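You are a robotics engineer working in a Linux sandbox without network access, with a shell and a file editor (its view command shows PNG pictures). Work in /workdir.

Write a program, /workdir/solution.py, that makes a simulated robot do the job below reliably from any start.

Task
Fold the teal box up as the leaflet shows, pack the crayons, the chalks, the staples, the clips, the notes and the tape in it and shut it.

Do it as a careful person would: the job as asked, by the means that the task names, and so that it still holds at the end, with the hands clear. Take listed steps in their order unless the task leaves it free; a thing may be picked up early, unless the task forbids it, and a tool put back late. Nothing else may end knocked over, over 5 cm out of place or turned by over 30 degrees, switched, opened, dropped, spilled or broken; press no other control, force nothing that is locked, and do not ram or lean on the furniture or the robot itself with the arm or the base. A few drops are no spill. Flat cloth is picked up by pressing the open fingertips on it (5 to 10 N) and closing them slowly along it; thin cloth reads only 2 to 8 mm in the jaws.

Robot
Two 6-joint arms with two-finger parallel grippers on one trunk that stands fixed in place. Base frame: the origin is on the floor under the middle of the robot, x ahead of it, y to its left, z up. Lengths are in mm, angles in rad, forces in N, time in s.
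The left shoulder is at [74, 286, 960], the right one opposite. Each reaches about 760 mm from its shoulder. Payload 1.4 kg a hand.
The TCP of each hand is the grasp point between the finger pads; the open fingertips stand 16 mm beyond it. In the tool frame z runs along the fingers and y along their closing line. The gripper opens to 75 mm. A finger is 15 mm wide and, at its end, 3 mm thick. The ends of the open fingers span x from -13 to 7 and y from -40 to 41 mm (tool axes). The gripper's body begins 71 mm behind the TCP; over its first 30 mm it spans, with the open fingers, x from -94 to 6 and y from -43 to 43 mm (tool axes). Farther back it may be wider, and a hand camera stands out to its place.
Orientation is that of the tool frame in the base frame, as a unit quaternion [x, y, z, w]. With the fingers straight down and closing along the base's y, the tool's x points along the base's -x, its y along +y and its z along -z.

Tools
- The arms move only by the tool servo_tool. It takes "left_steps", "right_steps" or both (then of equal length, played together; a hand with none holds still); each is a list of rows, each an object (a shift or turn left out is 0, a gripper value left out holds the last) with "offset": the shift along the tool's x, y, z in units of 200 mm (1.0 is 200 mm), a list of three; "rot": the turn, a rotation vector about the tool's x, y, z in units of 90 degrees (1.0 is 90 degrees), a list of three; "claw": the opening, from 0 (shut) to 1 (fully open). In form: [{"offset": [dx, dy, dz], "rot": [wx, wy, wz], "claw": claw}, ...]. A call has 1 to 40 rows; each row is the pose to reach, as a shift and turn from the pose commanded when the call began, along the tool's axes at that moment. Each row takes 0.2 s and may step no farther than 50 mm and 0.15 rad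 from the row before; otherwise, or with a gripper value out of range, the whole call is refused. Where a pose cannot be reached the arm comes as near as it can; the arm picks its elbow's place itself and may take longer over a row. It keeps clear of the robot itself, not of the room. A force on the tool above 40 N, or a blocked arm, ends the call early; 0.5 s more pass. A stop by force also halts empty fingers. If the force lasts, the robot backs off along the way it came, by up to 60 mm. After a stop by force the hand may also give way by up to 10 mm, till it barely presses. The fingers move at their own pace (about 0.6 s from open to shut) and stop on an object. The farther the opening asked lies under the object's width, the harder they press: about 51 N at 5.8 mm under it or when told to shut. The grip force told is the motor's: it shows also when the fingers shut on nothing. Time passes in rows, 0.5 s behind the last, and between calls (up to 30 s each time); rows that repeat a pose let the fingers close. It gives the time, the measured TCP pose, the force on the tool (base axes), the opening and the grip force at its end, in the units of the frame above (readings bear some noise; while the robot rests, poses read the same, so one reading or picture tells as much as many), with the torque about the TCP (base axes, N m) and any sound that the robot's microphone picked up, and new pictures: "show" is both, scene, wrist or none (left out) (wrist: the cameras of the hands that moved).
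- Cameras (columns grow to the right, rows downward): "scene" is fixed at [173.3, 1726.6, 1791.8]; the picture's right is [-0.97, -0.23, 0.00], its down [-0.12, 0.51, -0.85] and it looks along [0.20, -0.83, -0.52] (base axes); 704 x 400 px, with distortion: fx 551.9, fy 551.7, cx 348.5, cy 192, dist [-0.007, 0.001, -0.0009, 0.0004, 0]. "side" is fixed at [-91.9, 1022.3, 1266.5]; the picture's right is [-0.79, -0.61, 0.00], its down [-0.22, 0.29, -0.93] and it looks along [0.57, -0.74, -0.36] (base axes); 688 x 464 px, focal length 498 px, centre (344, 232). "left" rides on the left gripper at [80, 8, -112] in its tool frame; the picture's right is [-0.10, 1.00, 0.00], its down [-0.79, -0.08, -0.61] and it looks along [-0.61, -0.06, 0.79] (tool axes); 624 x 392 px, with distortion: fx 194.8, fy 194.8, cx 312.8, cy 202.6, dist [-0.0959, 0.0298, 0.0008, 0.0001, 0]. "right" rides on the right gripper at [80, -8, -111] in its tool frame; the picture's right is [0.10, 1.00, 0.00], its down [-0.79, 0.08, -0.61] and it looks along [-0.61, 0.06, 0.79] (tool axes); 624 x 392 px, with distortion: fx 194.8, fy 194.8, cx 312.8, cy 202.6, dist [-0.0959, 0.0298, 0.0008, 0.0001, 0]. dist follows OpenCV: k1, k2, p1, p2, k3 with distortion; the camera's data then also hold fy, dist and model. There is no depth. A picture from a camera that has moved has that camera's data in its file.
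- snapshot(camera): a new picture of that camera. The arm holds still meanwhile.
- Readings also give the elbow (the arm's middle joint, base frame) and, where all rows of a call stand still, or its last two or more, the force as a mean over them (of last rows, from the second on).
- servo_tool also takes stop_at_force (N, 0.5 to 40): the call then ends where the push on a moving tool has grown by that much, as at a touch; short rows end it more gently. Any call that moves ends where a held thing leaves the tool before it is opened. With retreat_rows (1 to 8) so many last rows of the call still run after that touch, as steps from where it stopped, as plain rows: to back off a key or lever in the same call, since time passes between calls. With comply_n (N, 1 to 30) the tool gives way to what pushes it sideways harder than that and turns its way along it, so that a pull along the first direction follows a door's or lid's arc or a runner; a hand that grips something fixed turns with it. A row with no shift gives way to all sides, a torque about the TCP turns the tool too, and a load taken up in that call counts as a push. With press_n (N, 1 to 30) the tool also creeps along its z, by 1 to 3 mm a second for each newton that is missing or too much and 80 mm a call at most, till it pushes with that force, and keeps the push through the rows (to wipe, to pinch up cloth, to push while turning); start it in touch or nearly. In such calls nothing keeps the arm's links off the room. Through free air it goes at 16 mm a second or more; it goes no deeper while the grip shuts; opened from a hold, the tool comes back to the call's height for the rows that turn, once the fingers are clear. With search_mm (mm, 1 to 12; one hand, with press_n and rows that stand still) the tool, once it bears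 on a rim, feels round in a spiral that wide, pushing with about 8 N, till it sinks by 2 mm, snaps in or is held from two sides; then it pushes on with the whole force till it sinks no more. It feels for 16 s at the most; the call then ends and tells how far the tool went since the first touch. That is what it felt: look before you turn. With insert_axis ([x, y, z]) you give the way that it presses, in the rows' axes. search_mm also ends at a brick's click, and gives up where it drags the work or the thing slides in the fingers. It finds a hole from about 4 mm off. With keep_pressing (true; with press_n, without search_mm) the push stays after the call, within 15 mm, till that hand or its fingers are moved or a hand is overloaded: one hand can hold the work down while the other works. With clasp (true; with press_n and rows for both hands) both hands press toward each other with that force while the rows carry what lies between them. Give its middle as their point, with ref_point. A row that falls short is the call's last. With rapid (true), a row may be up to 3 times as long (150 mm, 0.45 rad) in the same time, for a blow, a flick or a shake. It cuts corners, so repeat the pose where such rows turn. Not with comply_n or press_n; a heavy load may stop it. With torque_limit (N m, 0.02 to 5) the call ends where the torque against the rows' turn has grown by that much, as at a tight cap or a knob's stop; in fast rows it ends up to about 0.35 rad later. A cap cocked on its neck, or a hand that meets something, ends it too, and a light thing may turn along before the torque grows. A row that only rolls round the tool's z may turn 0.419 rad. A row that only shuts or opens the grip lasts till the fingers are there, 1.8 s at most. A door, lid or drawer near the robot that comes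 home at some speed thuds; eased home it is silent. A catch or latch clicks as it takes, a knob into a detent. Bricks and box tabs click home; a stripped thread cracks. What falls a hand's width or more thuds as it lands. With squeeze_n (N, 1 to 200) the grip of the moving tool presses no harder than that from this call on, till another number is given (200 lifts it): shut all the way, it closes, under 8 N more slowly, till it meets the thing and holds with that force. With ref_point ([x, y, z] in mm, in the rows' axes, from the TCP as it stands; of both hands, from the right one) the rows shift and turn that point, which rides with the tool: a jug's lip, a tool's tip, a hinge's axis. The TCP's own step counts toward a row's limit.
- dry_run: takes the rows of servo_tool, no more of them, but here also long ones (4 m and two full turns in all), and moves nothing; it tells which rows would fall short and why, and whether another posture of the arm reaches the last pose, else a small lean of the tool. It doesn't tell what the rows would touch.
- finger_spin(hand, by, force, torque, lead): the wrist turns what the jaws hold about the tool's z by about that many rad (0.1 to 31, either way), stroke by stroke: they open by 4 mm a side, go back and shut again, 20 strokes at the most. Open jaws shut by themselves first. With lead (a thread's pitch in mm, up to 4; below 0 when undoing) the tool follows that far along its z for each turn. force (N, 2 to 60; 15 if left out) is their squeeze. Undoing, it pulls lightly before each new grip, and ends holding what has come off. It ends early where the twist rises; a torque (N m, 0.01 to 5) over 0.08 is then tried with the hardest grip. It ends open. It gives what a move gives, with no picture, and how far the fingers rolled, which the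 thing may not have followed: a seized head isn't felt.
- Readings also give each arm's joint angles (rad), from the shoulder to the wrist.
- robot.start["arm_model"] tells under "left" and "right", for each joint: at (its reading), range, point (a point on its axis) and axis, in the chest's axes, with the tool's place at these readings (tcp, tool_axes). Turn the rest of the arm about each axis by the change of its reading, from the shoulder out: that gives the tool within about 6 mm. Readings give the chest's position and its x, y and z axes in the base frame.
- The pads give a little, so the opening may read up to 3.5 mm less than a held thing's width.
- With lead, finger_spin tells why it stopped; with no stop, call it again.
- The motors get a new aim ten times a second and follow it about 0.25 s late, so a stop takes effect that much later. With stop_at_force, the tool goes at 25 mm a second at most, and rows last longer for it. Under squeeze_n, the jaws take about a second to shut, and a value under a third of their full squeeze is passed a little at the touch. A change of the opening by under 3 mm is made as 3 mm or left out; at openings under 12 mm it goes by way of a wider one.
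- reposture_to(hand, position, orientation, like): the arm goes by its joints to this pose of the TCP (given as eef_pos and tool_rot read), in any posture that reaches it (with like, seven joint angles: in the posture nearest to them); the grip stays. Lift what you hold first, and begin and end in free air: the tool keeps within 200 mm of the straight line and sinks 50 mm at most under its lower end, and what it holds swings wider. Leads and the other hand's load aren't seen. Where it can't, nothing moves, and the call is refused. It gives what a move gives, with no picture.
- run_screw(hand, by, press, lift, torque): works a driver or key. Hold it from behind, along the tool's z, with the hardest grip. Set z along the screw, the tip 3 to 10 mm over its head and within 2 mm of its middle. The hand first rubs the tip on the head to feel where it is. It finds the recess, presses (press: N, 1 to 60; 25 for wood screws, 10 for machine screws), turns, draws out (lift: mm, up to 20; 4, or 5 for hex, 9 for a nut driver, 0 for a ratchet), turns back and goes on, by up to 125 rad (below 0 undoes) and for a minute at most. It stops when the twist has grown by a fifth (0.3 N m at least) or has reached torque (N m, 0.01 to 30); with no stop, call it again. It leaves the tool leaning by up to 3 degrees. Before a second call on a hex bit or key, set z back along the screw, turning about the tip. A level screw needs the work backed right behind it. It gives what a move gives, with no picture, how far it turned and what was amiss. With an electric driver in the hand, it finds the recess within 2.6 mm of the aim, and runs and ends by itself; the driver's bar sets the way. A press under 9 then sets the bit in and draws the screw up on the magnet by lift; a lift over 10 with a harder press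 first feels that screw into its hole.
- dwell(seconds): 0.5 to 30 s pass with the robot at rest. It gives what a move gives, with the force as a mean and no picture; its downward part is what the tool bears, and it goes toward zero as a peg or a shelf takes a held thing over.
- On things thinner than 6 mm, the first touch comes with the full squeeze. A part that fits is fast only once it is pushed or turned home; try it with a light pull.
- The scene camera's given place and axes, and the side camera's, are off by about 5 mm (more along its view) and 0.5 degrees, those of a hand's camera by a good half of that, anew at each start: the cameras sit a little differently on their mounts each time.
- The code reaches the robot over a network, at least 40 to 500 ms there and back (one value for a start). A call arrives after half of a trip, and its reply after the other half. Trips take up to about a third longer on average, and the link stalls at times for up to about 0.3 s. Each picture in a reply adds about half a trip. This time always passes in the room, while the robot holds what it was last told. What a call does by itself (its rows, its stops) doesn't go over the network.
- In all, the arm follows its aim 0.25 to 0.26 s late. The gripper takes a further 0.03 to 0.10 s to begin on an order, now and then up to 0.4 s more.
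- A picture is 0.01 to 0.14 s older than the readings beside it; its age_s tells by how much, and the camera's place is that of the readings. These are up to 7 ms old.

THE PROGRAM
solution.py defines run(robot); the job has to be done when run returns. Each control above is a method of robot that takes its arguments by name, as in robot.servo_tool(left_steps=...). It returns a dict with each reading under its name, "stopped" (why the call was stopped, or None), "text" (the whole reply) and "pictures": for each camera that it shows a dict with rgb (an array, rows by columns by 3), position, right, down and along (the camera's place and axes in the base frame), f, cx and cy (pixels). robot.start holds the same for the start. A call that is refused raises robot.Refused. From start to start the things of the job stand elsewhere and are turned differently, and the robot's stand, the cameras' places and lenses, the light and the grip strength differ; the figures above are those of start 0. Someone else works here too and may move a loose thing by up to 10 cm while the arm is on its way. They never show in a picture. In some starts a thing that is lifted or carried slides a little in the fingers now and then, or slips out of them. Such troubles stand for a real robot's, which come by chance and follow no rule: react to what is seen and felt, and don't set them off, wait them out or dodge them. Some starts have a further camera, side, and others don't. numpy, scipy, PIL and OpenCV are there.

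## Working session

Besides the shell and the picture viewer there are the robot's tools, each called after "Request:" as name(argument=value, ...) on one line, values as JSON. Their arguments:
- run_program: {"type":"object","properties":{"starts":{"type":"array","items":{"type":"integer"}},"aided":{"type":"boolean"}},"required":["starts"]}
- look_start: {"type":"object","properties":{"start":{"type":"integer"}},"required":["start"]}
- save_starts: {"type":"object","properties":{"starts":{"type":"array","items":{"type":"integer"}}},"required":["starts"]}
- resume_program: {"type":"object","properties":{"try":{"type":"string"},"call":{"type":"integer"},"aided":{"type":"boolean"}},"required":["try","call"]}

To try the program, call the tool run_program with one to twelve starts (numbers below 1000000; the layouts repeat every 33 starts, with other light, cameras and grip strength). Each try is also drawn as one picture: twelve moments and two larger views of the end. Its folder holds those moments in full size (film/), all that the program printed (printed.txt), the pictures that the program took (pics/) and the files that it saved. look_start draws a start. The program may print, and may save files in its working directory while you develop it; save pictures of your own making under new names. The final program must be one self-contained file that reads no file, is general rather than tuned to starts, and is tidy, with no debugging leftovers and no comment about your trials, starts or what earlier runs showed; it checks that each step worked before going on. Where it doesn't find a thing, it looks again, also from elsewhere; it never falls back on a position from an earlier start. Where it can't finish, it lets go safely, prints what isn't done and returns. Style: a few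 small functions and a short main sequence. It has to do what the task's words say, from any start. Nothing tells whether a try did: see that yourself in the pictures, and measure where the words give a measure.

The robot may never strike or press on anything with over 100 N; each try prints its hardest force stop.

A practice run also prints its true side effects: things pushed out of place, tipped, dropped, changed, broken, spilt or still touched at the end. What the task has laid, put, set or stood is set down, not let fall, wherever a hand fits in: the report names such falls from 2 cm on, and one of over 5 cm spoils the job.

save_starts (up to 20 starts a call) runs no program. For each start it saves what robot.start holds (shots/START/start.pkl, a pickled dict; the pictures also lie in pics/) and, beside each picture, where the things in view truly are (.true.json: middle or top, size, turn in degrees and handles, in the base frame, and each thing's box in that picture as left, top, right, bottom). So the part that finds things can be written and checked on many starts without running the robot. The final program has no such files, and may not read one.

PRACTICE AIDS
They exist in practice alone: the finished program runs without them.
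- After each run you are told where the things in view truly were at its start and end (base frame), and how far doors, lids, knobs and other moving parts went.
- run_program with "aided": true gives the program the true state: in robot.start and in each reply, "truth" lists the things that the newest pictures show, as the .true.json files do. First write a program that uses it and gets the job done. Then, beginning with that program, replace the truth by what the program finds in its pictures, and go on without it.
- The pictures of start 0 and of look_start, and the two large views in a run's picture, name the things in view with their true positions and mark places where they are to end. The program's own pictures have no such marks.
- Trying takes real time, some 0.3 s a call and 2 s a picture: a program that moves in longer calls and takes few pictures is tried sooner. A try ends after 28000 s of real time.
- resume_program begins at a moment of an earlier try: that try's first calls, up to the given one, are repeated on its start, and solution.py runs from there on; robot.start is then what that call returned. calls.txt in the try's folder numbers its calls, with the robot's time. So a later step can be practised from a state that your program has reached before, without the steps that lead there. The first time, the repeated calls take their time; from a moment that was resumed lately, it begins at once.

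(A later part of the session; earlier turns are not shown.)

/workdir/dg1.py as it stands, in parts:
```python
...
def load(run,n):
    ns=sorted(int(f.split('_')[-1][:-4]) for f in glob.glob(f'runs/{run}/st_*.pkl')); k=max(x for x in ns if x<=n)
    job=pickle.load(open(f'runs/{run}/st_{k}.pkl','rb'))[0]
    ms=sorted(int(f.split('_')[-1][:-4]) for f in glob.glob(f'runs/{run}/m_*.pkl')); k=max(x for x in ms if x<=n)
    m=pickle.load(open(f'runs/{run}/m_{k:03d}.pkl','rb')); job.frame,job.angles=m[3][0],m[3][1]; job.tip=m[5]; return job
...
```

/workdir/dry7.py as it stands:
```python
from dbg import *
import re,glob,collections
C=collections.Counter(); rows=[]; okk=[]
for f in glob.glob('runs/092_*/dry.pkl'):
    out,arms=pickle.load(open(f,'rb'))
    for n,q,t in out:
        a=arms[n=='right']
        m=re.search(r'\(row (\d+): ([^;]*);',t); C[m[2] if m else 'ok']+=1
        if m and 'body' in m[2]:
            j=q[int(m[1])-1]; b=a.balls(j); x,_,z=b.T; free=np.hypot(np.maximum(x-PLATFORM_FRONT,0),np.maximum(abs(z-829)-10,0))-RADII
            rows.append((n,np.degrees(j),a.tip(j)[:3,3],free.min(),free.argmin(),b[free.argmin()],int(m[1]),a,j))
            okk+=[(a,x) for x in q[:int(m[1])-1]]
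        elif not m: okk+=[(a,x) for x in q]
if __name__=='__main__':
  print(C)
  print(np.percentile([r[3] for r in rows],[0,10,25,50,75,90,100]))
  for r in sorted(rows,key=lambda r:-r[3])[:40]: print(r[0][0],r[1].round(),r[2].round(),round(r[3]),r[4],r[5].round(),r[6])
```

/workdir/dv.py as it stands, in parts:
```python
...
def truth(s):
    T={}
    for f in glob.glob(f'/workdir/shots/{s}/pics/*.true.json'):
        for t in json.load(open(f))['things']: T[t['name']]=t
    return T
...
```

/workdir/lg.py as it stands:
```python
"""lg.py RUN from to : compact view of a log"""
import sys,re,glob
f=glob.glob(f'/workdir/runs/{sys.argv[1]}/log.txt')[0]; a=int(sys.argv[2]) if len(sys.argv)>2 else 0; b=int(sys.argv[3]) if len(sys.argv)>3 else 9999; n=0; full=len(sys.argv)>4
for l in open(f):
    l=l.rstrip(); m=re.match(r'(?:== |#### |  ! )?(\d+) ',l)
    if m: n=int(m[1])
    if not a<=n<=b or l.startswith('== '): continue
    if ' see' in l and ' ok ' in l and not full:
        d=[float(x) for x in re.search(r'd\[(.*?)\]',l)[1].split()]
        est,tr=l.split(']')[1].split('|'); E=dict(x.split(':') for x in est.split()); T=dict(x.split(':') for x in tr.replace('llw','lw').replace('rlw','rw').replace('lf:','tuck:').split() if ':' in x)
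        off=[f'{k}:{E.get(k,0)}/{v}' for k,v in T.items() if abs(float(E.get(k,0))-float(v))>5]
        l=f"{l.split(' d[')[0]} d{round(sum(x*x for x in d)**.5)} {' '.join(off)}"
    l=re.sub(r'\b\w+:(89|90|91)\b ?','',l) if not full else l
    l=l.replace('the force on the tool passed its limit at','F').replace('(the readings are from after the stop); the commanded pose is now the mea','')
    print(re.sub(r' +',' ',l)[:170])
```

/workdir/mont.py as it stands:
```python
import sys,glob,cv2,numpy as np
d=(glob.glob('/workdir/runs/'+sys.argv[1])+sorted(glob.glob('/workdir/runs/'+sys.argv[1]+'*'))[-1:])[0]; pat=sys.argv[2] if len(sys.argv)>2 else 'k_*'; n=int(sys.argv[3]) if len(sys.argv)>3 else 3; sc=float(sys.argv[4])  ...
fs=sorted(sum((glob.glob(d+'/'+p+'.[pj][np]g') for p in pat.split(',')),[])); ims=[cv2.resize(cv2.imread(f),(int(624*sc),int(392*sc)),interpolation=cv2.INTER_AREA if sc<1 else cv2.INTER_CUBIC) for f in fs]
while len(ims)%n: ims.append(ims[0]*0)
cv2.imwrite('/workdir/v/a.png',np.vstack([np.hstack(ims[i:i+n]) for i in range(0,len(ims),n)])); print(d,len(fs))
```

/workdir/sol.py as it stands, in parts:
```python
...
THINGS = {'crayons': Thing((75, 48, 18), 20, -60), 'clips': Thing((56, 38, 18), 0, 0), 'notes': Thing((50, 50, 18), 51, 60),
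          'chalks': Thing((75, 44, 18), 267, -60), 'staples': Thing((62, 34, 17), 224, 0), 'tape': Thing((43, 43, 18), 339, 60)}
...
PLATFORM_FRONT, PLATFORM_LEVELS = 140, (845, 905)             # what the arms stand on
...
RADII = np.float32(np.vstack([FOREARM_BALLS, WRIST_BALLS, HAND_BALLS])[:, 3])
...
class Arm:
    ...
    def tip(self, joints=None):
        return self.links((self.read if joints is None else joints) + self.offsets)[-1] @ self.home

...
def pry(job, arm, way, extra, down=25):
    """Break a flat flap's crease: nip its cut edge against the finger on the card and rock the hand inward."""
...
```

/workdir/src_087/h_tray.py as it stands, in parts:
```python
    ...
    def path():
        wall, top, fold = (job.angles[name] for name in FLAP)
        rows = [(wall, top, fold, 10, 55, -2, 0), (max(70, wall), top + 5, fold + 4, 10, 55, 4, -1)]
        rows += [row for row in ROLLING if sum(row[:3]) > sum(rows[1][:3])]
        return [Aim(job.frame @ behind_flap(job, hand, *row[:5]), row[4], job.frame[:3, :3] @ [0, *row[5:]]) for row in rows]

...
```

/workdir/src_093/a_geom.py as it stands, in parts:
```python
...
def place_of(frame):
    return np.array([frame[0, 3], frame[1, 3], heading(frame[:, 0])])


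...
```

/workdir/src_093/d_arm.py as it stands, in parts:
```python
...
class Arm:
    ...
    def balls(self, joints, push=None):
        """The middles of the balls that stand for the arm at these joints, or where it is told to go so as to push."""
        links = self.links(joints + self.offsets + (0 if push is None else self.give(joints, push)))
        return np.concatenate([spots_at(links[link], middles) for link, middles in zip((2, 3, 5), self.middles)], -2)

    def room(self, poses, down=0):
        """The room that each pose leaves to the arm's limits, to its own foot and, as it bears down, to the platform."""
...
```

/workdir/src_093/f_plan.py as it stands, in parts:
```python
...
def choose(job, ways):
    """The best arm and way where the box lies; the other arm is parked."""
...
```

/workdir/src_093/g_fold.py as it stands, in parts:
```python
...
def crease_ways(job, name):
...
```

View /workdir/v/a.png

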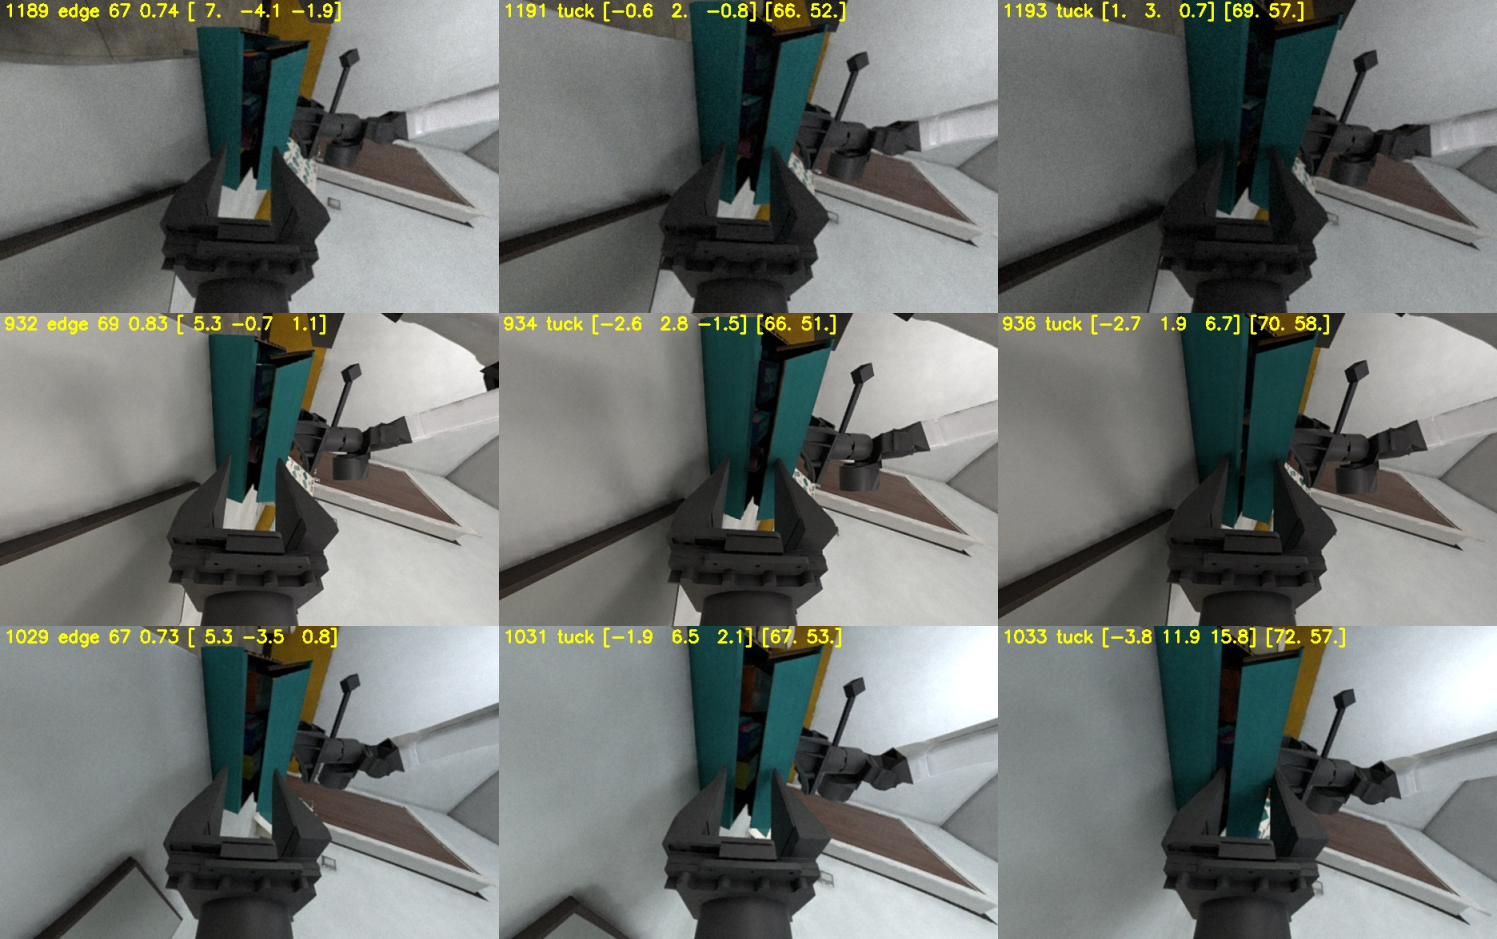

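```bash
cd /workdir; cat > sm.py <<'E'
"""sm.py RUN : one line per step: tries and true angle after each"""
import sys,re,glob
SH={'left side':'ls','right side':'rs','left front ear':'lfe','right front ear':'rfe','left back ear':'lbe','right back ear':'rbe','left wing':'llw','right wing':'rlw','tuck':'lf','front wall':'fw','back wall':'bw'}
for d in sorted(glob.glob(f'runs/{sys.argv[1]}_start*')):
    out=[];cur=None;act=None;stops=0;last=None
    for l in open(d+'/log.txt'):
        m=re.match(r'#### \d+ (crease|fold_ear|raise_wall) (.*)',l)
        if m and SH[m[2]]!=cur: cur=SH[m[2]]; out.append(' '+cur+':')
        elif re.match(r'#### \d+ (roll_flap|pack |lower_lid|seek|recover)',l): w=l.split(); out.append(' '+(w[3][:2] if w[2]=='pack' else {'roll_flap':'ROLL','lower_lid':'LID','seek':'SEEK','recover':'!R'}[w[2]])); cur=cur if w[2]=='recover' else None
        m=re.match(r'\d+ (pry|fold|flat|ear|tip|edge|drawn|nudged) ',l)
        if m:
            if m[1]=='edge': out.append('e'+l.split()[2])
            elif m[1] in('drawn','nudged'): out.append('N')
            else: act=m[1][0] if m[1]!='flat' else 'F'
        if ' see' in l and '|' in l and cur:
            t=re.search(r'\b'+cur+r':(-?\d+)',l.split('|')[1]); last=t[1] if t else '0'
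        if l.startswith('== ') and act: out.append(f'{act}{last},'); act=None
        if 'passed its limit' in l: out.append('!F')
        if 'blocked' in l: out.append('!B')
        if 'out of reach' in l: out.append('!O')
        if ' BAD ' in l: out.append('?')
        if l.startswith(('Given','The box','Traceback')): out.append(' '+l[:60].strip())
    print(d.split('start')[1],''.join(out))
E
python3 sm.py 093
```

```text
12  ls:p25,f65,F93, rs:p24,f54,F87,F97, lfe:e77, rfe:e80, fw:t32, ROLL ROLL ROLL ROLL ROLL ROLL ROLL ROLL Given up, as the front wall would not lock. Not done: lockin !R
20  ls:p22,f63,F91,F98, rs:p22,f60,F89,F97, lfe:e81, rfe:e81, fw:t32, ROLL ROLL ROLL lbe:e0, rbe:e80, llw:p24,!F !Rf66,F103, rlw:p23,f62,F103, lf:p24,f33,f66, bw:t22,t17,t14,t29, cr? cl no ch st? ta LIDe69e71e71 The box is folded, packed and shut.
26  rs:p23,f62,F91,F98, ls:p23,f65,F94, lfe:e79, rfe:e78, fw:t34, ROLL lbe:e78, rbe:e0, llw:p24,f66,F103, rlw:p24,f59,F103, lf:p25,f61,f73, bw:t10,t17,t26, cr cl Given up, as the clips could not be packed. Not done: packin !R
28  rs:p0,p0,p3,p3,p5,p24,f42,f67,F94, ls:p22,f64,F94, lfe:e75, rfe:e81, fw:t33, ROLL ROLL ROLL lbe:e0, rbe:e80, llw:p23,f63,F103, rlw:p24,f58,F103, lf:p24,f58,f71, bw:t27, cr cl no st ta? chN LID?e71 The box is folded, packed and shut.
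31  rs:p22,f63,F90,F97, ls:p23,f65,F89,F97, lfe:e79, rfe:e81, fw:t19, ROLL ROLL ROLL ROLL ROLL ROLL ROLL ROLL Given up, as the front wall would not lock. Not done: lockin !R
33  ls:p4,!F !Rp26,f64,F89,F97, rs:!F !Rp0,p23,f64,!F !RF91,F97, lfe:e77, rfe:e80, fw:t32, ROLL ROLL ROLL ROLL ROLL!F !R ROLL!F !R ROLL lbe:e78, rbe:e81, llw:p23,!F !Rf65,F103, rlw:p24,!F !Rf62,F103, lf:p25,f62,f69, bw:t6,t13,t19,t28, cr cl no ch st ta LIDe67????????? Given up, as the box was lost from sight. Not done: shutting !R
34  ls:p23,f65,F90,F98, rs:p23,f66,F94, lfe:e76, rfe:e80, fw:t30, ROLL ROLL ROLL ROLL ROLL ROLL lbe:e0, rbe:e80, llw:p24,f66,F103, rlw:p24,!F !Rf64,F103, lf:p25,f59,f67, bw:t28, cr cl !R ch st ta no LIDe65????????? Given up, as the box was lost from sight. Not done: shutting !R
37  ls:!O !R!O !R!O !R!O !R rs:!F !Rp0,p24,f65,F90,F97, ls:p23,f65,F82,F96, lfe:e77, rfe:e81, fw:t34, ROLL ROLL lbe:e81, rbe:e82, llw:p25,f68,F103, rlw:p25,f66,F104, lf:p26,f66, bw:t29, cr cl no ch st ta LIDe73e67 The box is folded, packed and shut.
42  ls:p23,f63,F89,F97, rs:p22,f66,F90,F97, lfe:e79,e86, rfe:e83, fw:t33, ROLL ROLL ROLL lbe:e84, rbe:e0, llw:p0,f63,F103, rlw:p24,f68,F0, lf:p24,f62,f73, bw:t22,t30, ta ch crN cl st!F !RN noNN LIDe67e52e52e52e51e51? LIDe68 The box is folded, packed and shut.
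47  ls:!O !R?!O !R?!O !R?!O !R? rs:p0,p0,p22,?f63,F90,F97, ls:p22,f56,F89,F97, lfe:?e79, rfe:?e74, fw:!O !Rt31, ROLL ROLL ROLL? lbe:e80, rbe:e0, llw:p23,f0,F103, rlw:?p23,f62,F103, lf:p24,f55,f68, bw:t19,t10,t26, cr cl no ch st ta LIDe54e55e55e54e55e54????? LIDe65e67????? LIDe66????????? Given up, as the box was lost from sight. Not done: shutting !R
50  ls:p23,f65,F93, rs:p23,f59,F88,F97, lfe:e75, rfe:e80, fw:t31, ROLL ROLL!B !R ROLL lbe:e79, rbe:e0, llw:p23,f61,F103, rlw:p0,p23,f60,F103, lf:p23,f37,f70, bw:t17,t12,t11,t26, cl no st ta cr chN SEEK SEEK SEEK SEEK SEEK SEEK SEEK Given up, as the chalks could not be packed. Not done: packi !R
63  ls:p23,f65,F92,F97, rs:p6,p6,p26,f64,F92,F98, lfe:e78, rfe:e83, fw:t34, ROLL ROLL lbe:e0, rbe:e81, llw:p0,p2,p24,f62,F103, rlw:p4,p0,f62,F103, lf:p23,f35,f69, bw:t3,t5,t6,t6, Given up, as the back wall would not rise. Not done: folding !R
```

```bash
cd /workdir; for s in 37 47; do echo "== $s"; python3 lg.py 093_start$s 40 75 | head -24; grep -m2 -A0 "out of reach" runs/093_start$s/log.txt | cut -c1-400; done; for s in 33 34 20 37 42; do echo "== $s"; grep -B3 "passed its limit" runs/093_start$s/log.txt | sed 's/ d\[.*|/|/; s/[lr][bf]e:[-0-9]* //g' | cut -c1-170 | grep -v "^--"; done
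```

```text
== 37
#### 46 fold_sides
#### 46 crease left side
 left choose 24
 left choose way 1 -15
 ! 47 ["left hand out of reach, approached as far as the arm can: row 18 (row 18: the arm would meet the robot's body; short by 7.0 mm and 0.035 rad)"]
#### 47 recover
55 seel ok 0.85/0.01 d3 
 evidence 4 by 19
58 seel ok 0.86/0.05 d4 
 evidence 4 by 22
 left choose 18
 left choose way 1 -10
 ! 59 ["left hand out of reach, approached as far as the arm can: row 22 (row 22: the arm would meet the robot's body; short by 35.0 mm and 0.017 rad)"]
#### 59 recover
67 seel ok 0.85/0.01 d5 
 evidence 4 by 19
70 seel ok 0.86/0.05 d4 
 evidence 4 by 22
 left choose 18
 left choose way 1 -10
 ! 71 ["left hand out of reach, approached as far as the arm can: row 24 (row 24: the arm would meet the robot's body; short by 21.0 mm and 0.017 rad)"]
#### 71 recover
  ! 47 ["left hand out of reach, approached as far as the arm can: row 18 (row 18: the arm would meet the robot's body; short by 7.0 mm and 0.035 rad)"]
--
  ! 59 ["left hand out of reach, approached as far as the arm can: row 22 (row 22: the arm would meet the robot's body; short by 35.0 mm and 0.017 rad)"]
== 47
#### 46 fold_sides
#### 46 crease left side
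 left choose 12
 left choose way 1 -5
 ! 47 ["left hand out of reach, approached as far as the arm can: row 19 (row 19: the arm would meet the robot's body; short by 28.0 mm and 0.017 rad)"]
#### 47 recover
55 seel BAD 0.17/0.20 d[ 0. -0. 0.] ls:55 lbe:5 | box 318,139,741 28 t0
58 seel ok 0.76/0.04 d3 
 evidence 0 by 3
61 seel ok 0.87/0.01 d4 
 evidence 0 by 20
 left choose 8
 left choose way 1 0
 ! 62 ["left hand out of reach, approached as far as the arm can: row 11 (row 11: the arm would meet the robot's body; short by 31.0 mm and 0.017 rad)"]
#### 62 recover
70 seel BAD 0.17/0.20 d[0. 0. 0.] ls:55 lbe:4 | box 318,139,741 28 t0
73 seel ok 0.78/0.04 d5 
 evidence 0 by 4
  ! 47 ["left hand out of reach, approached as far as the arm can: row 19 (row 19: the arm would meet the robot's body; short by 28.0 mm and 0.017 rad)"]
--
  ! 62 ["left hand out of reach, approached as far as the arm can: row 11 (row 11: the arm would meet the robot's body; short by 31.0 mm and 0.017 rad)"]
== 33
   left choose 32
   left choose way -1 30
67 seel ok 0.89/0.01| ls:4 box 465,118,741 -69 t0
  ! 72 ['stopped in row 9 (left hand): the force on the tool passed its limit at 40 N (the readings are from after the stop); the commanded pose is now the mea']
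   left choose 5
   left choose way 1 0
176 seel ok 0.86/0.01|  box 444,152,741 -98 t0
  ! 181 ['stopped in row 6 (left hand): the force on the tool passed its limit at 40 N (the readings are from after the stop); the commanded pose is now the mea']
   left choose 0
   left choose way 1 0
256 seel ok 0.98/0.00| rs:64 ls:97 box 454,165,741 -100 t0
  ! 260 ['stopped in row 4 (left hand): the force on the tool passed its limit at 40 N (the readings are from after the stop); the commanded pose is now the mea']
544 roll l [ 43.5 -72.   23.7] F [-2.  -1.9 -0.6] o 55.2 fw:58 wt:26 iw:2 rs:84 ls:88 box 422,267,741 164 t0
546 roll l [ 43.1 -86.6  14.5] F [ 2.5 -5.6 11. ] o 30.9 fw:54 wt:37 iw:3 rs:84 ls:87 box 422,266,741 164 t0
548 roll l [ 40.7 -81.9  23.1] F [ 5.7  1.5 15.3] o 8.4 wt:16 fw:77 iw:-2 rs:78 ls:87 box 422,266,742 164 t0
  ! 553 ['stopped in row 14 (left hand): the force on the tool passed its limit at 44 N (the readings are from after the stop); the commanded pose is now the me']
583 roll l [ 47.1 -87.3  15.8] F [ 2.8 -5.3 13.2] o 30.6 fw:55 wt:36 iw:3 ls:87 rs:86 box 409,228,741 167 t0
585 roll l [ 45.8 -76.7  24.4] F [ 7.4  1.  22.2] o 8.7 wt:9 fw:84 iw:-3 ls:87 rs:78 box 410,228,742 167 t0
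  ! 587 ['stopped in row 13 (left hand): the held thing left the tool; the commanded pose is now the measured one']
  ! 593 ['stopped in row 13 (left hand): the force on the tool passed its limit at 46 N (the readings are from after the stop); the commanded pose is now the me']
   left choose 0
   left choose way 1 0
767 seel ok 0.91/0.01| llw:23 ls:90 box 529,62,742 62 t0
  ! 771 ['stopped in row 2 (left hand): the force on the tool passed its limit at 40 N (the readings are from after the stop); the commanded pose is now the mea']
   left choose 0
   left choose way -1 0
848 seel ok 0.93/0.01| rlw:24 rs:90 llw:103 box 530,60,742 62 t0
  ! 852 ['stopped in row 2 (left hand): the force on the tool passed its limit at 40 N (the readings are from after the stop); the commanded pose is now the mea']
== 34
   left choose 0
   left choose way -1 0
691 seel ok 0.94/0.02| rlw:24 rs:90 llw:103 box 531,284,742 88 t0
  ! 695 ['stopped in row 3 (left hand): the force on the tool passed its limit at 40 N (the readings are from after the stop); the commanded pose is now the mea']
== 20
   right choose 0
   right choose way 1 0
505 seer ok 0.89/0.02| llw:24 ls:90 box 474,177,742 145 t0
  ! 509 ['stopped in row 23 (right hand): the force on the tool passed its limit at 40 N (the readings are from after the stop); the commanded pose is now the m']
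== 37
   left choose 44
   left choose way -1 0
97 seel ok 0.77/0.00|  box 342,160,741 15 t0
  ! 102 ['stopped in row 4 (left hand): the force on the tool passed its limit at 40 N (the readings are from after the stop); the commanded pose is now the mea']
== 42
== 896 
#### 896 pack staples
   locate staples 1.3 [699. -67.  12.] [1.3]
  ! 902 ['stopped in row 8 (right hand): the force on the tool passed its limit at 40 N (the readings are from after the stop); the commanded pose is now the me']
```

```bash
cd /workdir; cat mock.py | head -70; cat mockall.py; sed -n 1,40p dry8.py
```

```text
"""kinematic stand-in for smoke tests"""
from dbg import *
import dv,copy
class Mock:
    class Refused(Exception): pass
    def __init__(s,n,state=None):
        s.start=pickle.load(open(f'/workdir/shots/{n}/start.pkl','rb')); s.A={h:Arm(s.start,h) for h in ('left','right')}
        b=dv.truth(n)['teal box']; s.B=on_table(*b['centre'][:2],b['yaw']); s.ang={k:0 for k in NAMES}; s.start['truth']=list(dv.truth(n).values()); s.rows=0; s.rays=None
    def reply(s,pics={}):
        r={'text':'','stopped':None,'pictures':pics}
        for h,a in s.A.items():
            r.update({h+'_joint angles':np.insert(a.read,2,0),h+'_opening':a.opening,h+'_wrist_force':[0,0,0],h+'_torque':[0,0,0],h+'_gripper_force':0,h+'_eef_pos':a.command[:3,3],h+'_tool_rot':Rotation.from_matrix(a.command[:3,:3]).as_quat()})
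        return r
    def servo_tool(s,left_steps=None,right_steps=None,**k):
        for h,R in (('left',left_steps),('right',right_steps)):
            if not R: continue
            a=s.A[h]; assert len(R)<=40; P=a.command; s.rows+=len(R)
            for r in R:
                T=a.command@pose(rot(np.array(r['rot'])*np.pi/2),np.array(r['offset'])*200); d,g=apart(P,T); assert d<=50 and g<=8.59,(d,g); assert 0<=r['claw']<=1; P=T; q=a.solve((P@shift(0,0,16))[None])[0][0]; a.read=np.clip(a.read,q-STICTION,q+STICTION)
            a.command=P; a.opening=max(R[-1]['claw']*75,getattr(s,'width',2.5))
        return s.reply()
    def sync(s,job):
        s.job=job; s.B=job.frame; s.ang=dict(job.angles); s.A={a.name:copy.deepcopy(a) for a in job.arms}
    def reposture_to(s,**k): return s.reply()
    def dwell(s,seconds): return s.reply()
    def snapshot(s,camera):
        p=dict(s.start['pictures'][camera])
        if camera in s.A:
            a=s.A[camera]; T=a.tip()@a.mount; p.update(position=T[:3,3],right=T[:3,0],down=T[:3,1],along=T[:3,2])
        v=View(p); H,W=v.teal.shape; px=np.mgrid[:H:2,:W:2].reshape(2,-1).T[:,::-1]
        d,t=cast(inv(v.pose)@s.B@panel_frames(s.ang),v.rays(px)); im=np.where(t[:,None],[25,85,85],np.where(d[:,None]<1e8,[60,45,30],110)).reshape(H//2,W//2,3)
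        p['rgb']=cv2.resize(im.astype(np.uint8),(W,H),interpolation=cv2.INTER_NEAREST); return {'text':'','stopped':None,'pictures':{camera:p}}
def oracle(job,arm,guesses=({},),patient=True):
    job.travel(arm,viewpoint(job,arm,guesses,[]))
    if 'lid' in guesses[0]: job.angles.update({'lid':90,'back wall':88,'tuck':90})
    for k in list(guesses[0])[:1]:
        if k=='lid': break
        a=job.angles[k]; job.angles[k]=78 if 'ear' in k else 45 if k in('back wall','lid') else 32 if k=='front wall' else 22 if a<8 else 65 if a<50 else 94
        if 'side' in k and job.angles[k]>80:
            for e in ('front','back'): job.angles[k.split()[0]+f' {e} ear']=-44
def fast():
    import dbg
    sol.measure=dbg.measure=lambda *a,**k:np.zeros(1); sol.examine=oracle; TRACE[0]=0; sol.Rig.picture=lambda s,a:None; sol.mark=dbg.mark=lambda *a:None
    sol.see_tuck=lambda j,a:(j.frame,66); sol.is_packed=lambda *a:True; sol.sight=lambda j,a,n,g:[j.travel(a,j.things[n]@shift(0,0,60)@g,75),setattr(j.robot.rb,'width',THINGS[n].size[1]-1)]; put=sol.put; sol.put=lambda j,*a:[put(j,*a),setattr(j.robot.rb,'width',2.5)]
if __name__=='__main__':
    fast()
    import solution,os; os.makedirs('/tmp/m',exist_ok=True); os.chdir('/tmp/m'); m=Mock(int(sys.argv[1])); solution.run(m); print('rows',m.rows)
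"""planner check on layouts with the kinematic mock"""
from mock import *
import mock,io,contextlib,os
fast()
def prep(n):
    m=Mock(n); job=begin(m); job.frame=m.B; T=dv.truth(n)
    job.things={k:shift(*T[k]['centre'][:2],BOARD)@turn(Z,T[k]['yaw']) for k in THINGS if k in T}
    job.board=np.mean([f[:3,3] for f in job.things.values()],0); o=T.get('order board') or {'centre':np.mean([T[k]['centre'] for k in THINGS if k in T],0),'yaw':T['crayons']['yaw']}; v=View(m.start['pictures']['scene'])
    try: e=EDGES[n]
    except: map_table(job,[v]); e=job.edge
    stub_map(job,e,(*o['centre'][:2],o['yaw']),(e+345,380))
    return m,job
EDGES={4:188,9:340,14:145,28:285,30:330,29:288,3:305,1:250}
if __name__=='__main__':
  os.makedirs('/tmp/m',exist_ok=True); os.chdir('/tmp/m')
  for n in map(int,sys.argv[1:]):
    m,job=prep(n); T0=time.process_time(); out=[f'{n} e{job.edge:.0f} {place_of(job.frame).round()}']
    def tr(j,a,tag,*k):
        if tag.startswith('choose hold'): 
            w=tag.split(); out.append(f'{a.name[0].upper()}{w[-2]}({w[-1]})')
        elif tag=='drawn': out.append('drawn')
        elif tag.startswith('choose way'): pass
        elif tag.startswith('choose'): out.append(a.name[0]+tag.split()[1])
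        elif tag.startswith('arrange'): out.append('>'+','.join(tag.split('[')[1].replace(']','').replace('.','').split())+'='+','.join(tag.split('[')[2].split(']')[0].replace('.','').split())+'x'*tag.split('hops')[1].count('),')+f'@{time.process_time()-T0:.0f}')
    sol.trace=tr; sol.is_shut=lambda *a:True
    rk=sol.rock_in
    def rock(j,*a): j.clicks=2; rk(j,*a); j.robot.rb.width=2.5
    sol.rock_in=rock
    for st in (fold_sides,fold_front,lock_wall,fold_back,pack_all,shut_lid):
        pickle.dump(job,open(f'/tmp/m/job_{n}_{st.__name__}.pkl','wb')); out.append('|'); m.width=8.7 if st is lock_wall else 2.5; t0=time.process_time()
        try: st(job)
        except Exception as e:
            import traceback; out.append(traceback.format_exc()[-600:]); break
    sol.rock_in=rk
    print(*out,'rows',m.rows,flush=True)
from dry7 import *
def BB(L): return np.array([a.balls(j)-a.shoulder*[0,1,0] for a,j in L])
H=BB([(r[-2],r[-1]) for r in rows]); O=BB(okk)
sg=lambda L:np.array([np.sign(a.shoulder[1]) for a,j in L])[:,None]
H[...,1]*=sg([(r[-2],r[-1]) for r in rows]); O[...,1]*=sg(okk)
def free(B,x0,r0,top,m=32):
    x,y,z=np.moveaxis(B,-1,0)
    p=(np.hypot(np.maximum(x-140,0),np.maximum(abs(z-829)-10,0))-RADII).min(-1)-m
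    c=(np.sqrt((x-x0)**2+y**2+np.maximum(z-top,0)**2)-RADII)[:,3:].min(-1)-r0
    return p,c
best=[]
for x0 in (40,60,80):
  for top in (920,960,1000,1040,1100):
    for r0 in range(40,110,5):
        h=np.minimum(*free(H,x0,r0,top)); o=np.minimum(*free(O,x0,r0,top))
        best.append(((h>0).sum(),(o<0).mean().round(3),x0,top,r0,np.sort(h)[-4:].round()))
for k in (30,20,12,8,4,2,0):
    print(min([b for b in best if b[0]<=k],key=lambda b:b[1],default=None))
print(len(H),(free(O,60,0,960)[0]<0).mean())
p,c=free(H,60,75,1000); i=np.argsort(-np.minimum(p,c))[:16]
for k in i: print(rows[k][0][0],rows[k][1].round(),rows[k][2].round(),p[k].round(),c[k].round(),rows[k][6])
```

```bash
cd /workdir; cat > t5.py <<'E'
from dbg import *
for run in ('093_start37','093_start47'):
    job,n,T=pickle.load(open(f'runs/{run}/st_46.pkl','rb')); sol.trace=lambda *a:None
    class S(Exception): pass
    def play(tracks,**o):
        for arm,rows in tracks.items():
            J=np.array([r[0] for r in rows]); P=arm.tip(J); R=arm.room(P); B=arm.balls(J)
            slab = np.hypot(np.maximum(B[..., 0] - PLATFORM_FRONT, 0), np.maximum(abs(B[..., 2] - 829) - 10, 0)) - RADII
            foot = norm(np.maximum(B - arm.shoulder - 40 * Z, [-np.inf, -np.inf, 0]), axis=-1) - RADII
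            for i in range(8,len(J),2): print(i+1,P[i,:3,3].round(),J[i].round(2).tolist(),R[i].round(2),slab[i].min().round(),slab[i].argmin(),foot[i,3:].min().round(),foot[i,3:].argmin()+3)
        raise S
    job.play=play
    arm,way=choose(job,crease_ways(job,'left side')); print(run,place_of(job.frame),way.flip,way.pitch)
    try: pry(job,arm,way,0)
    except S: pass
E
export OMP_NUM_THREADS=1 OPENBLAS_NUM_THREADS=1; python3 t5.py
```

```text
093_start37 [336.5 159.1  14.6] 1 -15
9 [295. 318. 897.] [0.01, 0.19, 1.91, 1.14, 1.67, -0.17] 0.39 138.0 14 159.0 7
11 [291. 272. 879.] [0.23, 0.23, 1.96, 1.09, 1.68, -0.2] 0.45 128.0 14 157.0 7
13 [277. 229. 861.] [0.45, 0.26, 2.0, 1.03, 1.7, -0.24] 0.5 110.0 14 155.0 7
15 [254. 191. 843.] [0.67, 0.3, 2.05, 0.98, 1.72, -0.27] 0.52 84.0 14 154.0 7
17 [224. 161. 824.] [0.89, 0.34, 2.1, 0.92, 1.74, -0.31] 0.22 54.0 14 152.0 7
19 [207. 149. 788.] [1.0, 0.43, 2.15, 0.78, 1.75, -0.33] -0.11 21.0 11 151.0 7
093_start47 [332.5 146.9  29.4] 1 -5
9 [326. 307. 899.] [0.03, 0.25, 1.83, 1.18, 1.6, -0.03] 0.36 167.0 14 176.0 7
11 [326. 249. 881.] [0.25, 0.29, 1.85, 1.12, 1.61, -0.04] 0.42 162.0 14 179.0 7
13 [313. 193. 862.] [0.47, 0.34, 1.87, 1.06, 1.62, -0.05] 0.47 145.0 14 182.0 7
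15 [286. 141. 843.] [0.69, 0.39, 1.89, 1.0, 1.62, -0.05] 0.53 117.0 14 186.0 7
17 [248.  96. 824.] [0.91, 0.43, 1.91, 0.95, 1.63, -0.06] 0.46 78.0 14 188.0 7
19 [226.  77. 787.] [1.02, 0.52, 1.96, 0.82, 1.64, -0.06] 0.06 38.0 11 189.0 7
```

```bash
cd /workdir; for s in 28 42; do echo "== $s"; grep -B2 -A2 "drawn" runs/093_start$s/log.txt | sed 's/ d\[.*|/|/; s/[lr][bf]e:[-0-9]* //g' | cut -c1-110 | grep -v "^--"; done; python3 mont.py 093_start42 'k_8[2-9]?_*,k_9[0-6]?_*' 5 0.45 >/dev/null; python3 - <<'E'
import sys; sys.path.insert(0,'/workdir')
import dv,numpy as np
from sol import THINGS
for n in range(33):
    try: T=dv.truth(n)
    except Exception as e: print(n,'-'); continue
    print(n,[(k[:2],int(min(np.hypot(T[k]['centre'][0]-60,T[k]['centre'][1]-s*300) for s in (1,-1)))) for k in THINGS if k in T and min(np.hypot(T[k]['centre'][0]-60,T[k]['centre'][1]-s*300) for s in (1,-1))>520])
E
```

```text
== 28
   locate chalks 2.2 [ 679. -138.  144.] [2.2]
   locate chalks 1.7 [ 683. -137.  -35.] [1.7]
916 drawn r [ 251.4 -153.8   31.3] F [5.  2.  5.5] o 0.0 rs:89 fw:89 wt:86 iw:94 lf:71 box 354,-13,741 -1 t0
   right choose 2
   locate chalks 2.2 [ 599. -164.  144.] [2.2]
== 42
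#### 822 pack crayons
   locate crayons 1.1 [ 714. -155.   12.] [1.1]
829 drawn r [ 120.2 -386.1   25.9] F [ 4.3 -0.3  3.9] o 0.0 lf:72 llw:103 fw:89 wt:87 box 437,211,741 10 t0
   right choose 32
   locate crayons 1.4 [ 636. -133.   10.] [1.4]
#### 902 recover
   locate staples 1.6 [690. -66.  10.] [1.6]
914 drawn r [ 258.2 -199.6    9.2] F [2.  2.4 2.1] o 0.0 rs:90 llw:103 fw:89 wt:87 iw:92 lf:72 box 409,159,741
   left arrange 96 -> [401. 168. -18.] [96. 87.] hops []
   right choose 96
#### 937 pack notes
   locate notes 1.0 [685.  18. 101.] [1.]
946 drawn l [ 246.8 -111.1   16.2] F [5.8 0.1 3.2] o 0.0 rs:90 fw:89 iw:92 wt:87 bw:27 box 410,160,741 -19 t0
   left arrange 102 -> [425. 230. -63.] [  38. 2768.] hops [(np.int32(0), 4)]
950 seel ok 0.91/0.02| rs:90 rlw:103 wt:87 bw:27 iw:92 fw:89 box 410,160,741 -19 t0
   locate notes 1.4 [691.  19.  11.] [1.4]
   locate notes 1.3 [692.  21. 101.] [1.3]
972 drawn l [310.7  57.5  32.5] F [3.2 3.9 5.5] o 0.0 rs:89 rlw:103 bw:27 iw:92 box 430,222,741 -62 t0
   right choose 46
   locate notes 1.0 [619. -16. 101.] [1.]
0 []
1 [('no', 581), ('ta', 584)]
2 [('ch', 528), ('ta', 527)]
3 [('cr', 592), ('no', 585), ('st', 583)]
4 []
5 [('no', 594), ('st', 528), ('ta', 533)]
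6 []
7 []
8 []
9 [('cr', 669), ('cl', 569), ('no', 690), ('ch', 559), ('st', 678), ('ta', 592)]
10 []
11 [('cr', 527), ('no', 550), ('st', 531)]
12 []
13 []
14 []
15 [('cl', 545), ('ta', 588)]
16 []
17 [('cr', 530), ('ch', 524)]
18 [('cr', 621), ('no', 552), ('ch', 529), ('st', 581)]
19 []
20 [('ta', 522)]
21 [('cl', 535), ('ch', 568)]
22 [('no', 526)]
23 []
24 [('cr', 561), ('cl', 600), ('ch', 647), ('ta', 564)]
25 [('cr', 553), ('cl', 582), ('ch', 634), ('ta', 540)]
26 []
27 []
28 [('cr', 586), ('cl', 584), ('ch', 649), ('ta', 525)]
29 [('cl', 545), ('ch', 572), ('ta', 531)]
30 [('cr', 705), ('cl', 571), ('no', 570), ('ch', 648), ('st', 635)]
31 [('cr', 525)]
32 [('no', 559)]
```

```bash
cd /workdir; wc -l src/*.py; cat ed.py; cat mk.py; cat harness.py; cat src/a_geom.py src/b_view.py
```

```text
   102 src/a_geom.py
    83 src/b_view.py
   206 src/c_box.py
    54 src/c_things.py
   285 src/d_arm.py
   234 src/e_look.py
    60 src/e_map.py
   253 src/f_plan.py
   117 src/g_fold.py
   219 src/h_tray.py
   150 src/i_pack.py
   166 src/j_lid.py
    77 src/k_main.py
     6 src/z_dev.py
  2012 total
def sub(f,a,b,n=1):
    f='/workdir/src/'+f; s=open(f).read(); assert s.count(a)>=1,(f,a); assert n==0 or s.count(a)==1,('many',a); open(f,'w').write(s.replace(a,b))
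def swap(f,start,end,new):
    f='/workdir/src/'+f; s=open(f).read(); a=s.index(start); b=s.index(end,a+1) if end else len(s); open(f,'w').write(s[:a]+new+s[b:])
import glob
open('/workdir/sol.py','w').write('\n\n'.join(open(f).read() for f in sorted(glob.glob('/workdir/src/[a-z]_*.py'))))
import os; os.environ["OMP_NUM_THREADS"]=os.environ["OPENBLAS_NUM_THREADS"]="1"
import sys; sys.path.insert(0,'/workdir')
from dbg import *
def run(robot): full(robot)
"""Fold a mailer box up from its flat blank, pack six things in it and shut it.

Lengths are in mm, forces in N and angles in degrees (joints in rad).  The box frame lies on the table under the
middle of the box's floor, with y toward the lid.  The hands' cameras measure the box before and after each step.
"""
import collections
import contextlib
import itertools
import re

import cv2
import numpy as np
from numpy.linalg import inv, norm
from scipy.ndimage import map_coordinates
from scipy.optimize import least_squares, minimize
from scipy.sparse import coo_matrix
from scipy.sparse.csgraph import dijkstra
from scipy.spatial import ConvexHull, cKDTree
from scipy.spatial.transform import Rotation

X, Y, Z = np.eye(3)
TABLE = 740.0


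class Failed(Exception):
    """A step did not work, even when tried again."""


class Stopped(Exception):
    """A move ended early."""


def require(done, trouble):
    if not done:
        raise Failed(trouble)


# ---------------------------------------------------------------- geometry

def rot(vector):
    return cv2.Rodrigues(np.asarray(vector, float))[0]


def rotvec(matrix):
    return Rotation.from_matrix(matrix).as_rotvec()


def pose(matrix=np.eye(3), point=(0, 0, 0)):
    result = np.eye(4)
    result[:3, :3], result[:3, 3] = matrix, point
    return result


def shift(x, y, z):
    return pose(point=(x, y, z))


def turn(axis, angle, about=(0, 0, 0)):
    matrix = rot(np.multiply(axis, np.radians(angle)))
    return pose(matrix, about - matrix @ about)


def apply(frame, points):
    return np.asarray(points, float) @ frame[:3, :3].T + frame[:3, 3]


def spots_at(poses, points):
    """The points as carried by each of the poses."""
    return np.swapaxes(poses[..., :3, :3] @ np.transpose(points) + poses[..., :3, 3:], -1, -2)


def blend(a, b, part):
    return pose(a[:3, :3] @ rot(rotvec(a[:3, :3].T @ b[:3, :3]) * part), a[:3, 3] + (b[:3, 3] - a[:3, 3]) * part)


def apart(a, b):
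    """The distance and the angle between two poses."""
    return norm(a[:3, 3] - b[:3, 3]), np.degrees(norm(rotvec(a[:3, :3].T @ b[:3, :3])))


def on_table(x, y, yaw):
    return shift(x, y, TABLE) @ turn(Z, yaw)


def heading(vector):
    return np.degrees(np.arctan2(vector[1], vector[0]))


def place_of(frame):
    return np.array([frame[0, 3], frame[1, 3], heading(frame[:, 0])])


def wrap(angle):
    return (angle + 180) % 360 - 180


def cos_sin(angle):
    return np.cos(np.radians(angle)), np.sin(np.radians(angle))


def unit(vectors):
    return vectors / np.maximum(norm(vectors, axis=-1, keepdims=True), 1e-9)
# ---------------------------------------------------------------- pictures

class View:
    """A picture with its lens and its camera's pose."""

    def __init__(self, picture):
        axes = np.array([picture['right'], picture['down'], picture['along']], float).T
        self.pose = pose(Rotation.from_matrix(axes).as_matrix(), picture['position'])
        self.focal = np.array([picture['f'], picture.get('fy', picture['f'])])
        self.centre = np.array([picture['cx'], picture['cy']])
        self.dist = np.array(picture.get('dist', np.zeros(5)), float)
        self.rgb = cv2.GaussianBlur(np.asarray(picture['rgb'], np.float32), (0, 0), 0.8)
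        red, green, blue = cv2.split(self.rgb)
        self.tint = green - red
        self.purity = self.tint / (green + red + 8)
        self.teal = (self.purity > 0.22) & (blue > 0.65 * green) & (blue < 1.45 * green)
        self.clear = np.pad(np.ones(np.subtract(self.teal.shape, 6), np.uint8), 3)
        bright = self.rgb.max(2)
        grey = np.ptp(self.rgb, axis=2) <= 0.2 * bright
        white = np.median(self.rgb[grey & (bright >= np.percentile(bright[grey], 70))], 0)
        self.hue, self.colour, self.value = cv2.split(cv2.cvtColor(self.rgb / white, cv2.COLOR_RGB2HSV))

    def project(self, points):
        """Pixels of points given in the camera's frame."""
        flat = np.clip(points[..., :2] / np.maximum(points[..., 2:], 1e-3), -3, 3)
        x, y = flat[..., 0], flat[..., 1]
        k1, k2, p1, p2, k3 = self.dist
        r = x * x + y * y
        gain = 1 + r * (k1 + r * (k2 + r * k3))
        bent = [x * gain + 2 * p1 * x * y + p2 * (r + 2 * x * x), y * gain + 2 * p2 * x * y + p1 * (r + 2 * y * y)]
        return np.stack(bent, -1) * self.focal + self.centre

    def rays(self, pixels):
        flat = ((np.asarray(pixels, float) - self.centre) / self.focal).reshape(-1, 1, 2)
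        flat = cv2.undistortPointsIter(flat, np.eye(3), self.dist, None, None, (cv2.TERM_CRITERIA_COUNT, 12, 0))[:, 0]
        return np.c_[flat, np.ones(len(flat))]

    def on_plane(self, pixels, height):
        """Where the pixels' rays meet a level plane."""
        rays = self.rays(pixels) @ self.pose[:3, :3].T
        return self.pose[:3, 3] + rays * ((height - self.pose[2, 3]) / np.minimum(rays[:, 2:], -1e-3))

    def hide(self, pixels, margin=3):
        """Leave the hull of these pixels out of all measuring."""
        hull = cv2.convexHull(np.int32(pixels))
        cv2.fillConvexPoly(self.clear, hull, 0)
        cv2.polylines(self.clear, [hull], True, 0, 2 * margin)

    def outline(self, points, along, outward):
        """Pixels of outline points and the outward normals there."""
        pixels = self.project(points)
        normals = unit(self.project(points + along) - pixels)[:, ::-1] * [1, -1]
        return pixels, normals * np.sign(((self.project(points + outward) - pixels) * normals).sum(1))[:, None]


def sample(image, pixels, order=1):
    return map_coordinates(image, [pixels[..., 1], pixels[..., 0]], order=order, output=np.float32)


def find_edges(image, pixels, normals, reach, gate=None):
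    """Seek along each normal where the image falls most steeply; give that pixel and the fall."""
    steps = np.arange(-reach - 1, reach + 1.01, 0.5)
    spots = pixels[:, None] + normals[:, None] * steps[:, None]
    fall = sample(image, spots - normals[:, None]) - sample(image, spots + normals[:, None])
    allowed = 1 if gate is None else gate(spots - 2 * normals[:, None], spots + 2 * normals[:, None])
    best = (fall * allowed * (1 - 0.5 * (steps / reach) ** 2))[:, 2:-2].argmax(1) + 2
    rows = np.arange(len(pixels))
    near = best[:, None] + np.arange(-2, 3)
    weights = np.maximum(fall[rows[:, None], near], 0) ** 3 + 1e-9
    offsets = (steps[near] * weights).sum(1) / weights.sum(1)
    return pixels + normals * offsets[:, None], (fall * allowed)[rows, best]


def settle(misses, start, slack, scale):
    """Robust least squares on pixel misses, each unknown held near zero within its slack; gives its spread too."""
    x = np.array(start, float)
    for _ in range(3):
        miss = misses(x)
        slopes = np.array([(misses(x + 0.01 * step) - miss) / 0.01 for step in np.eye(len(x))])
        weighted = slopes / (1 + (miss / scale) ** 2) / (2 * scale) ** 2
        spread = inv(weighted @ slopes.T + np.diag(slack ** -2.0))
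        x = x - spread @ (weighted @ miss + x / slack ** 2)
    return x, np.sqrt(np.diag(spread))
```

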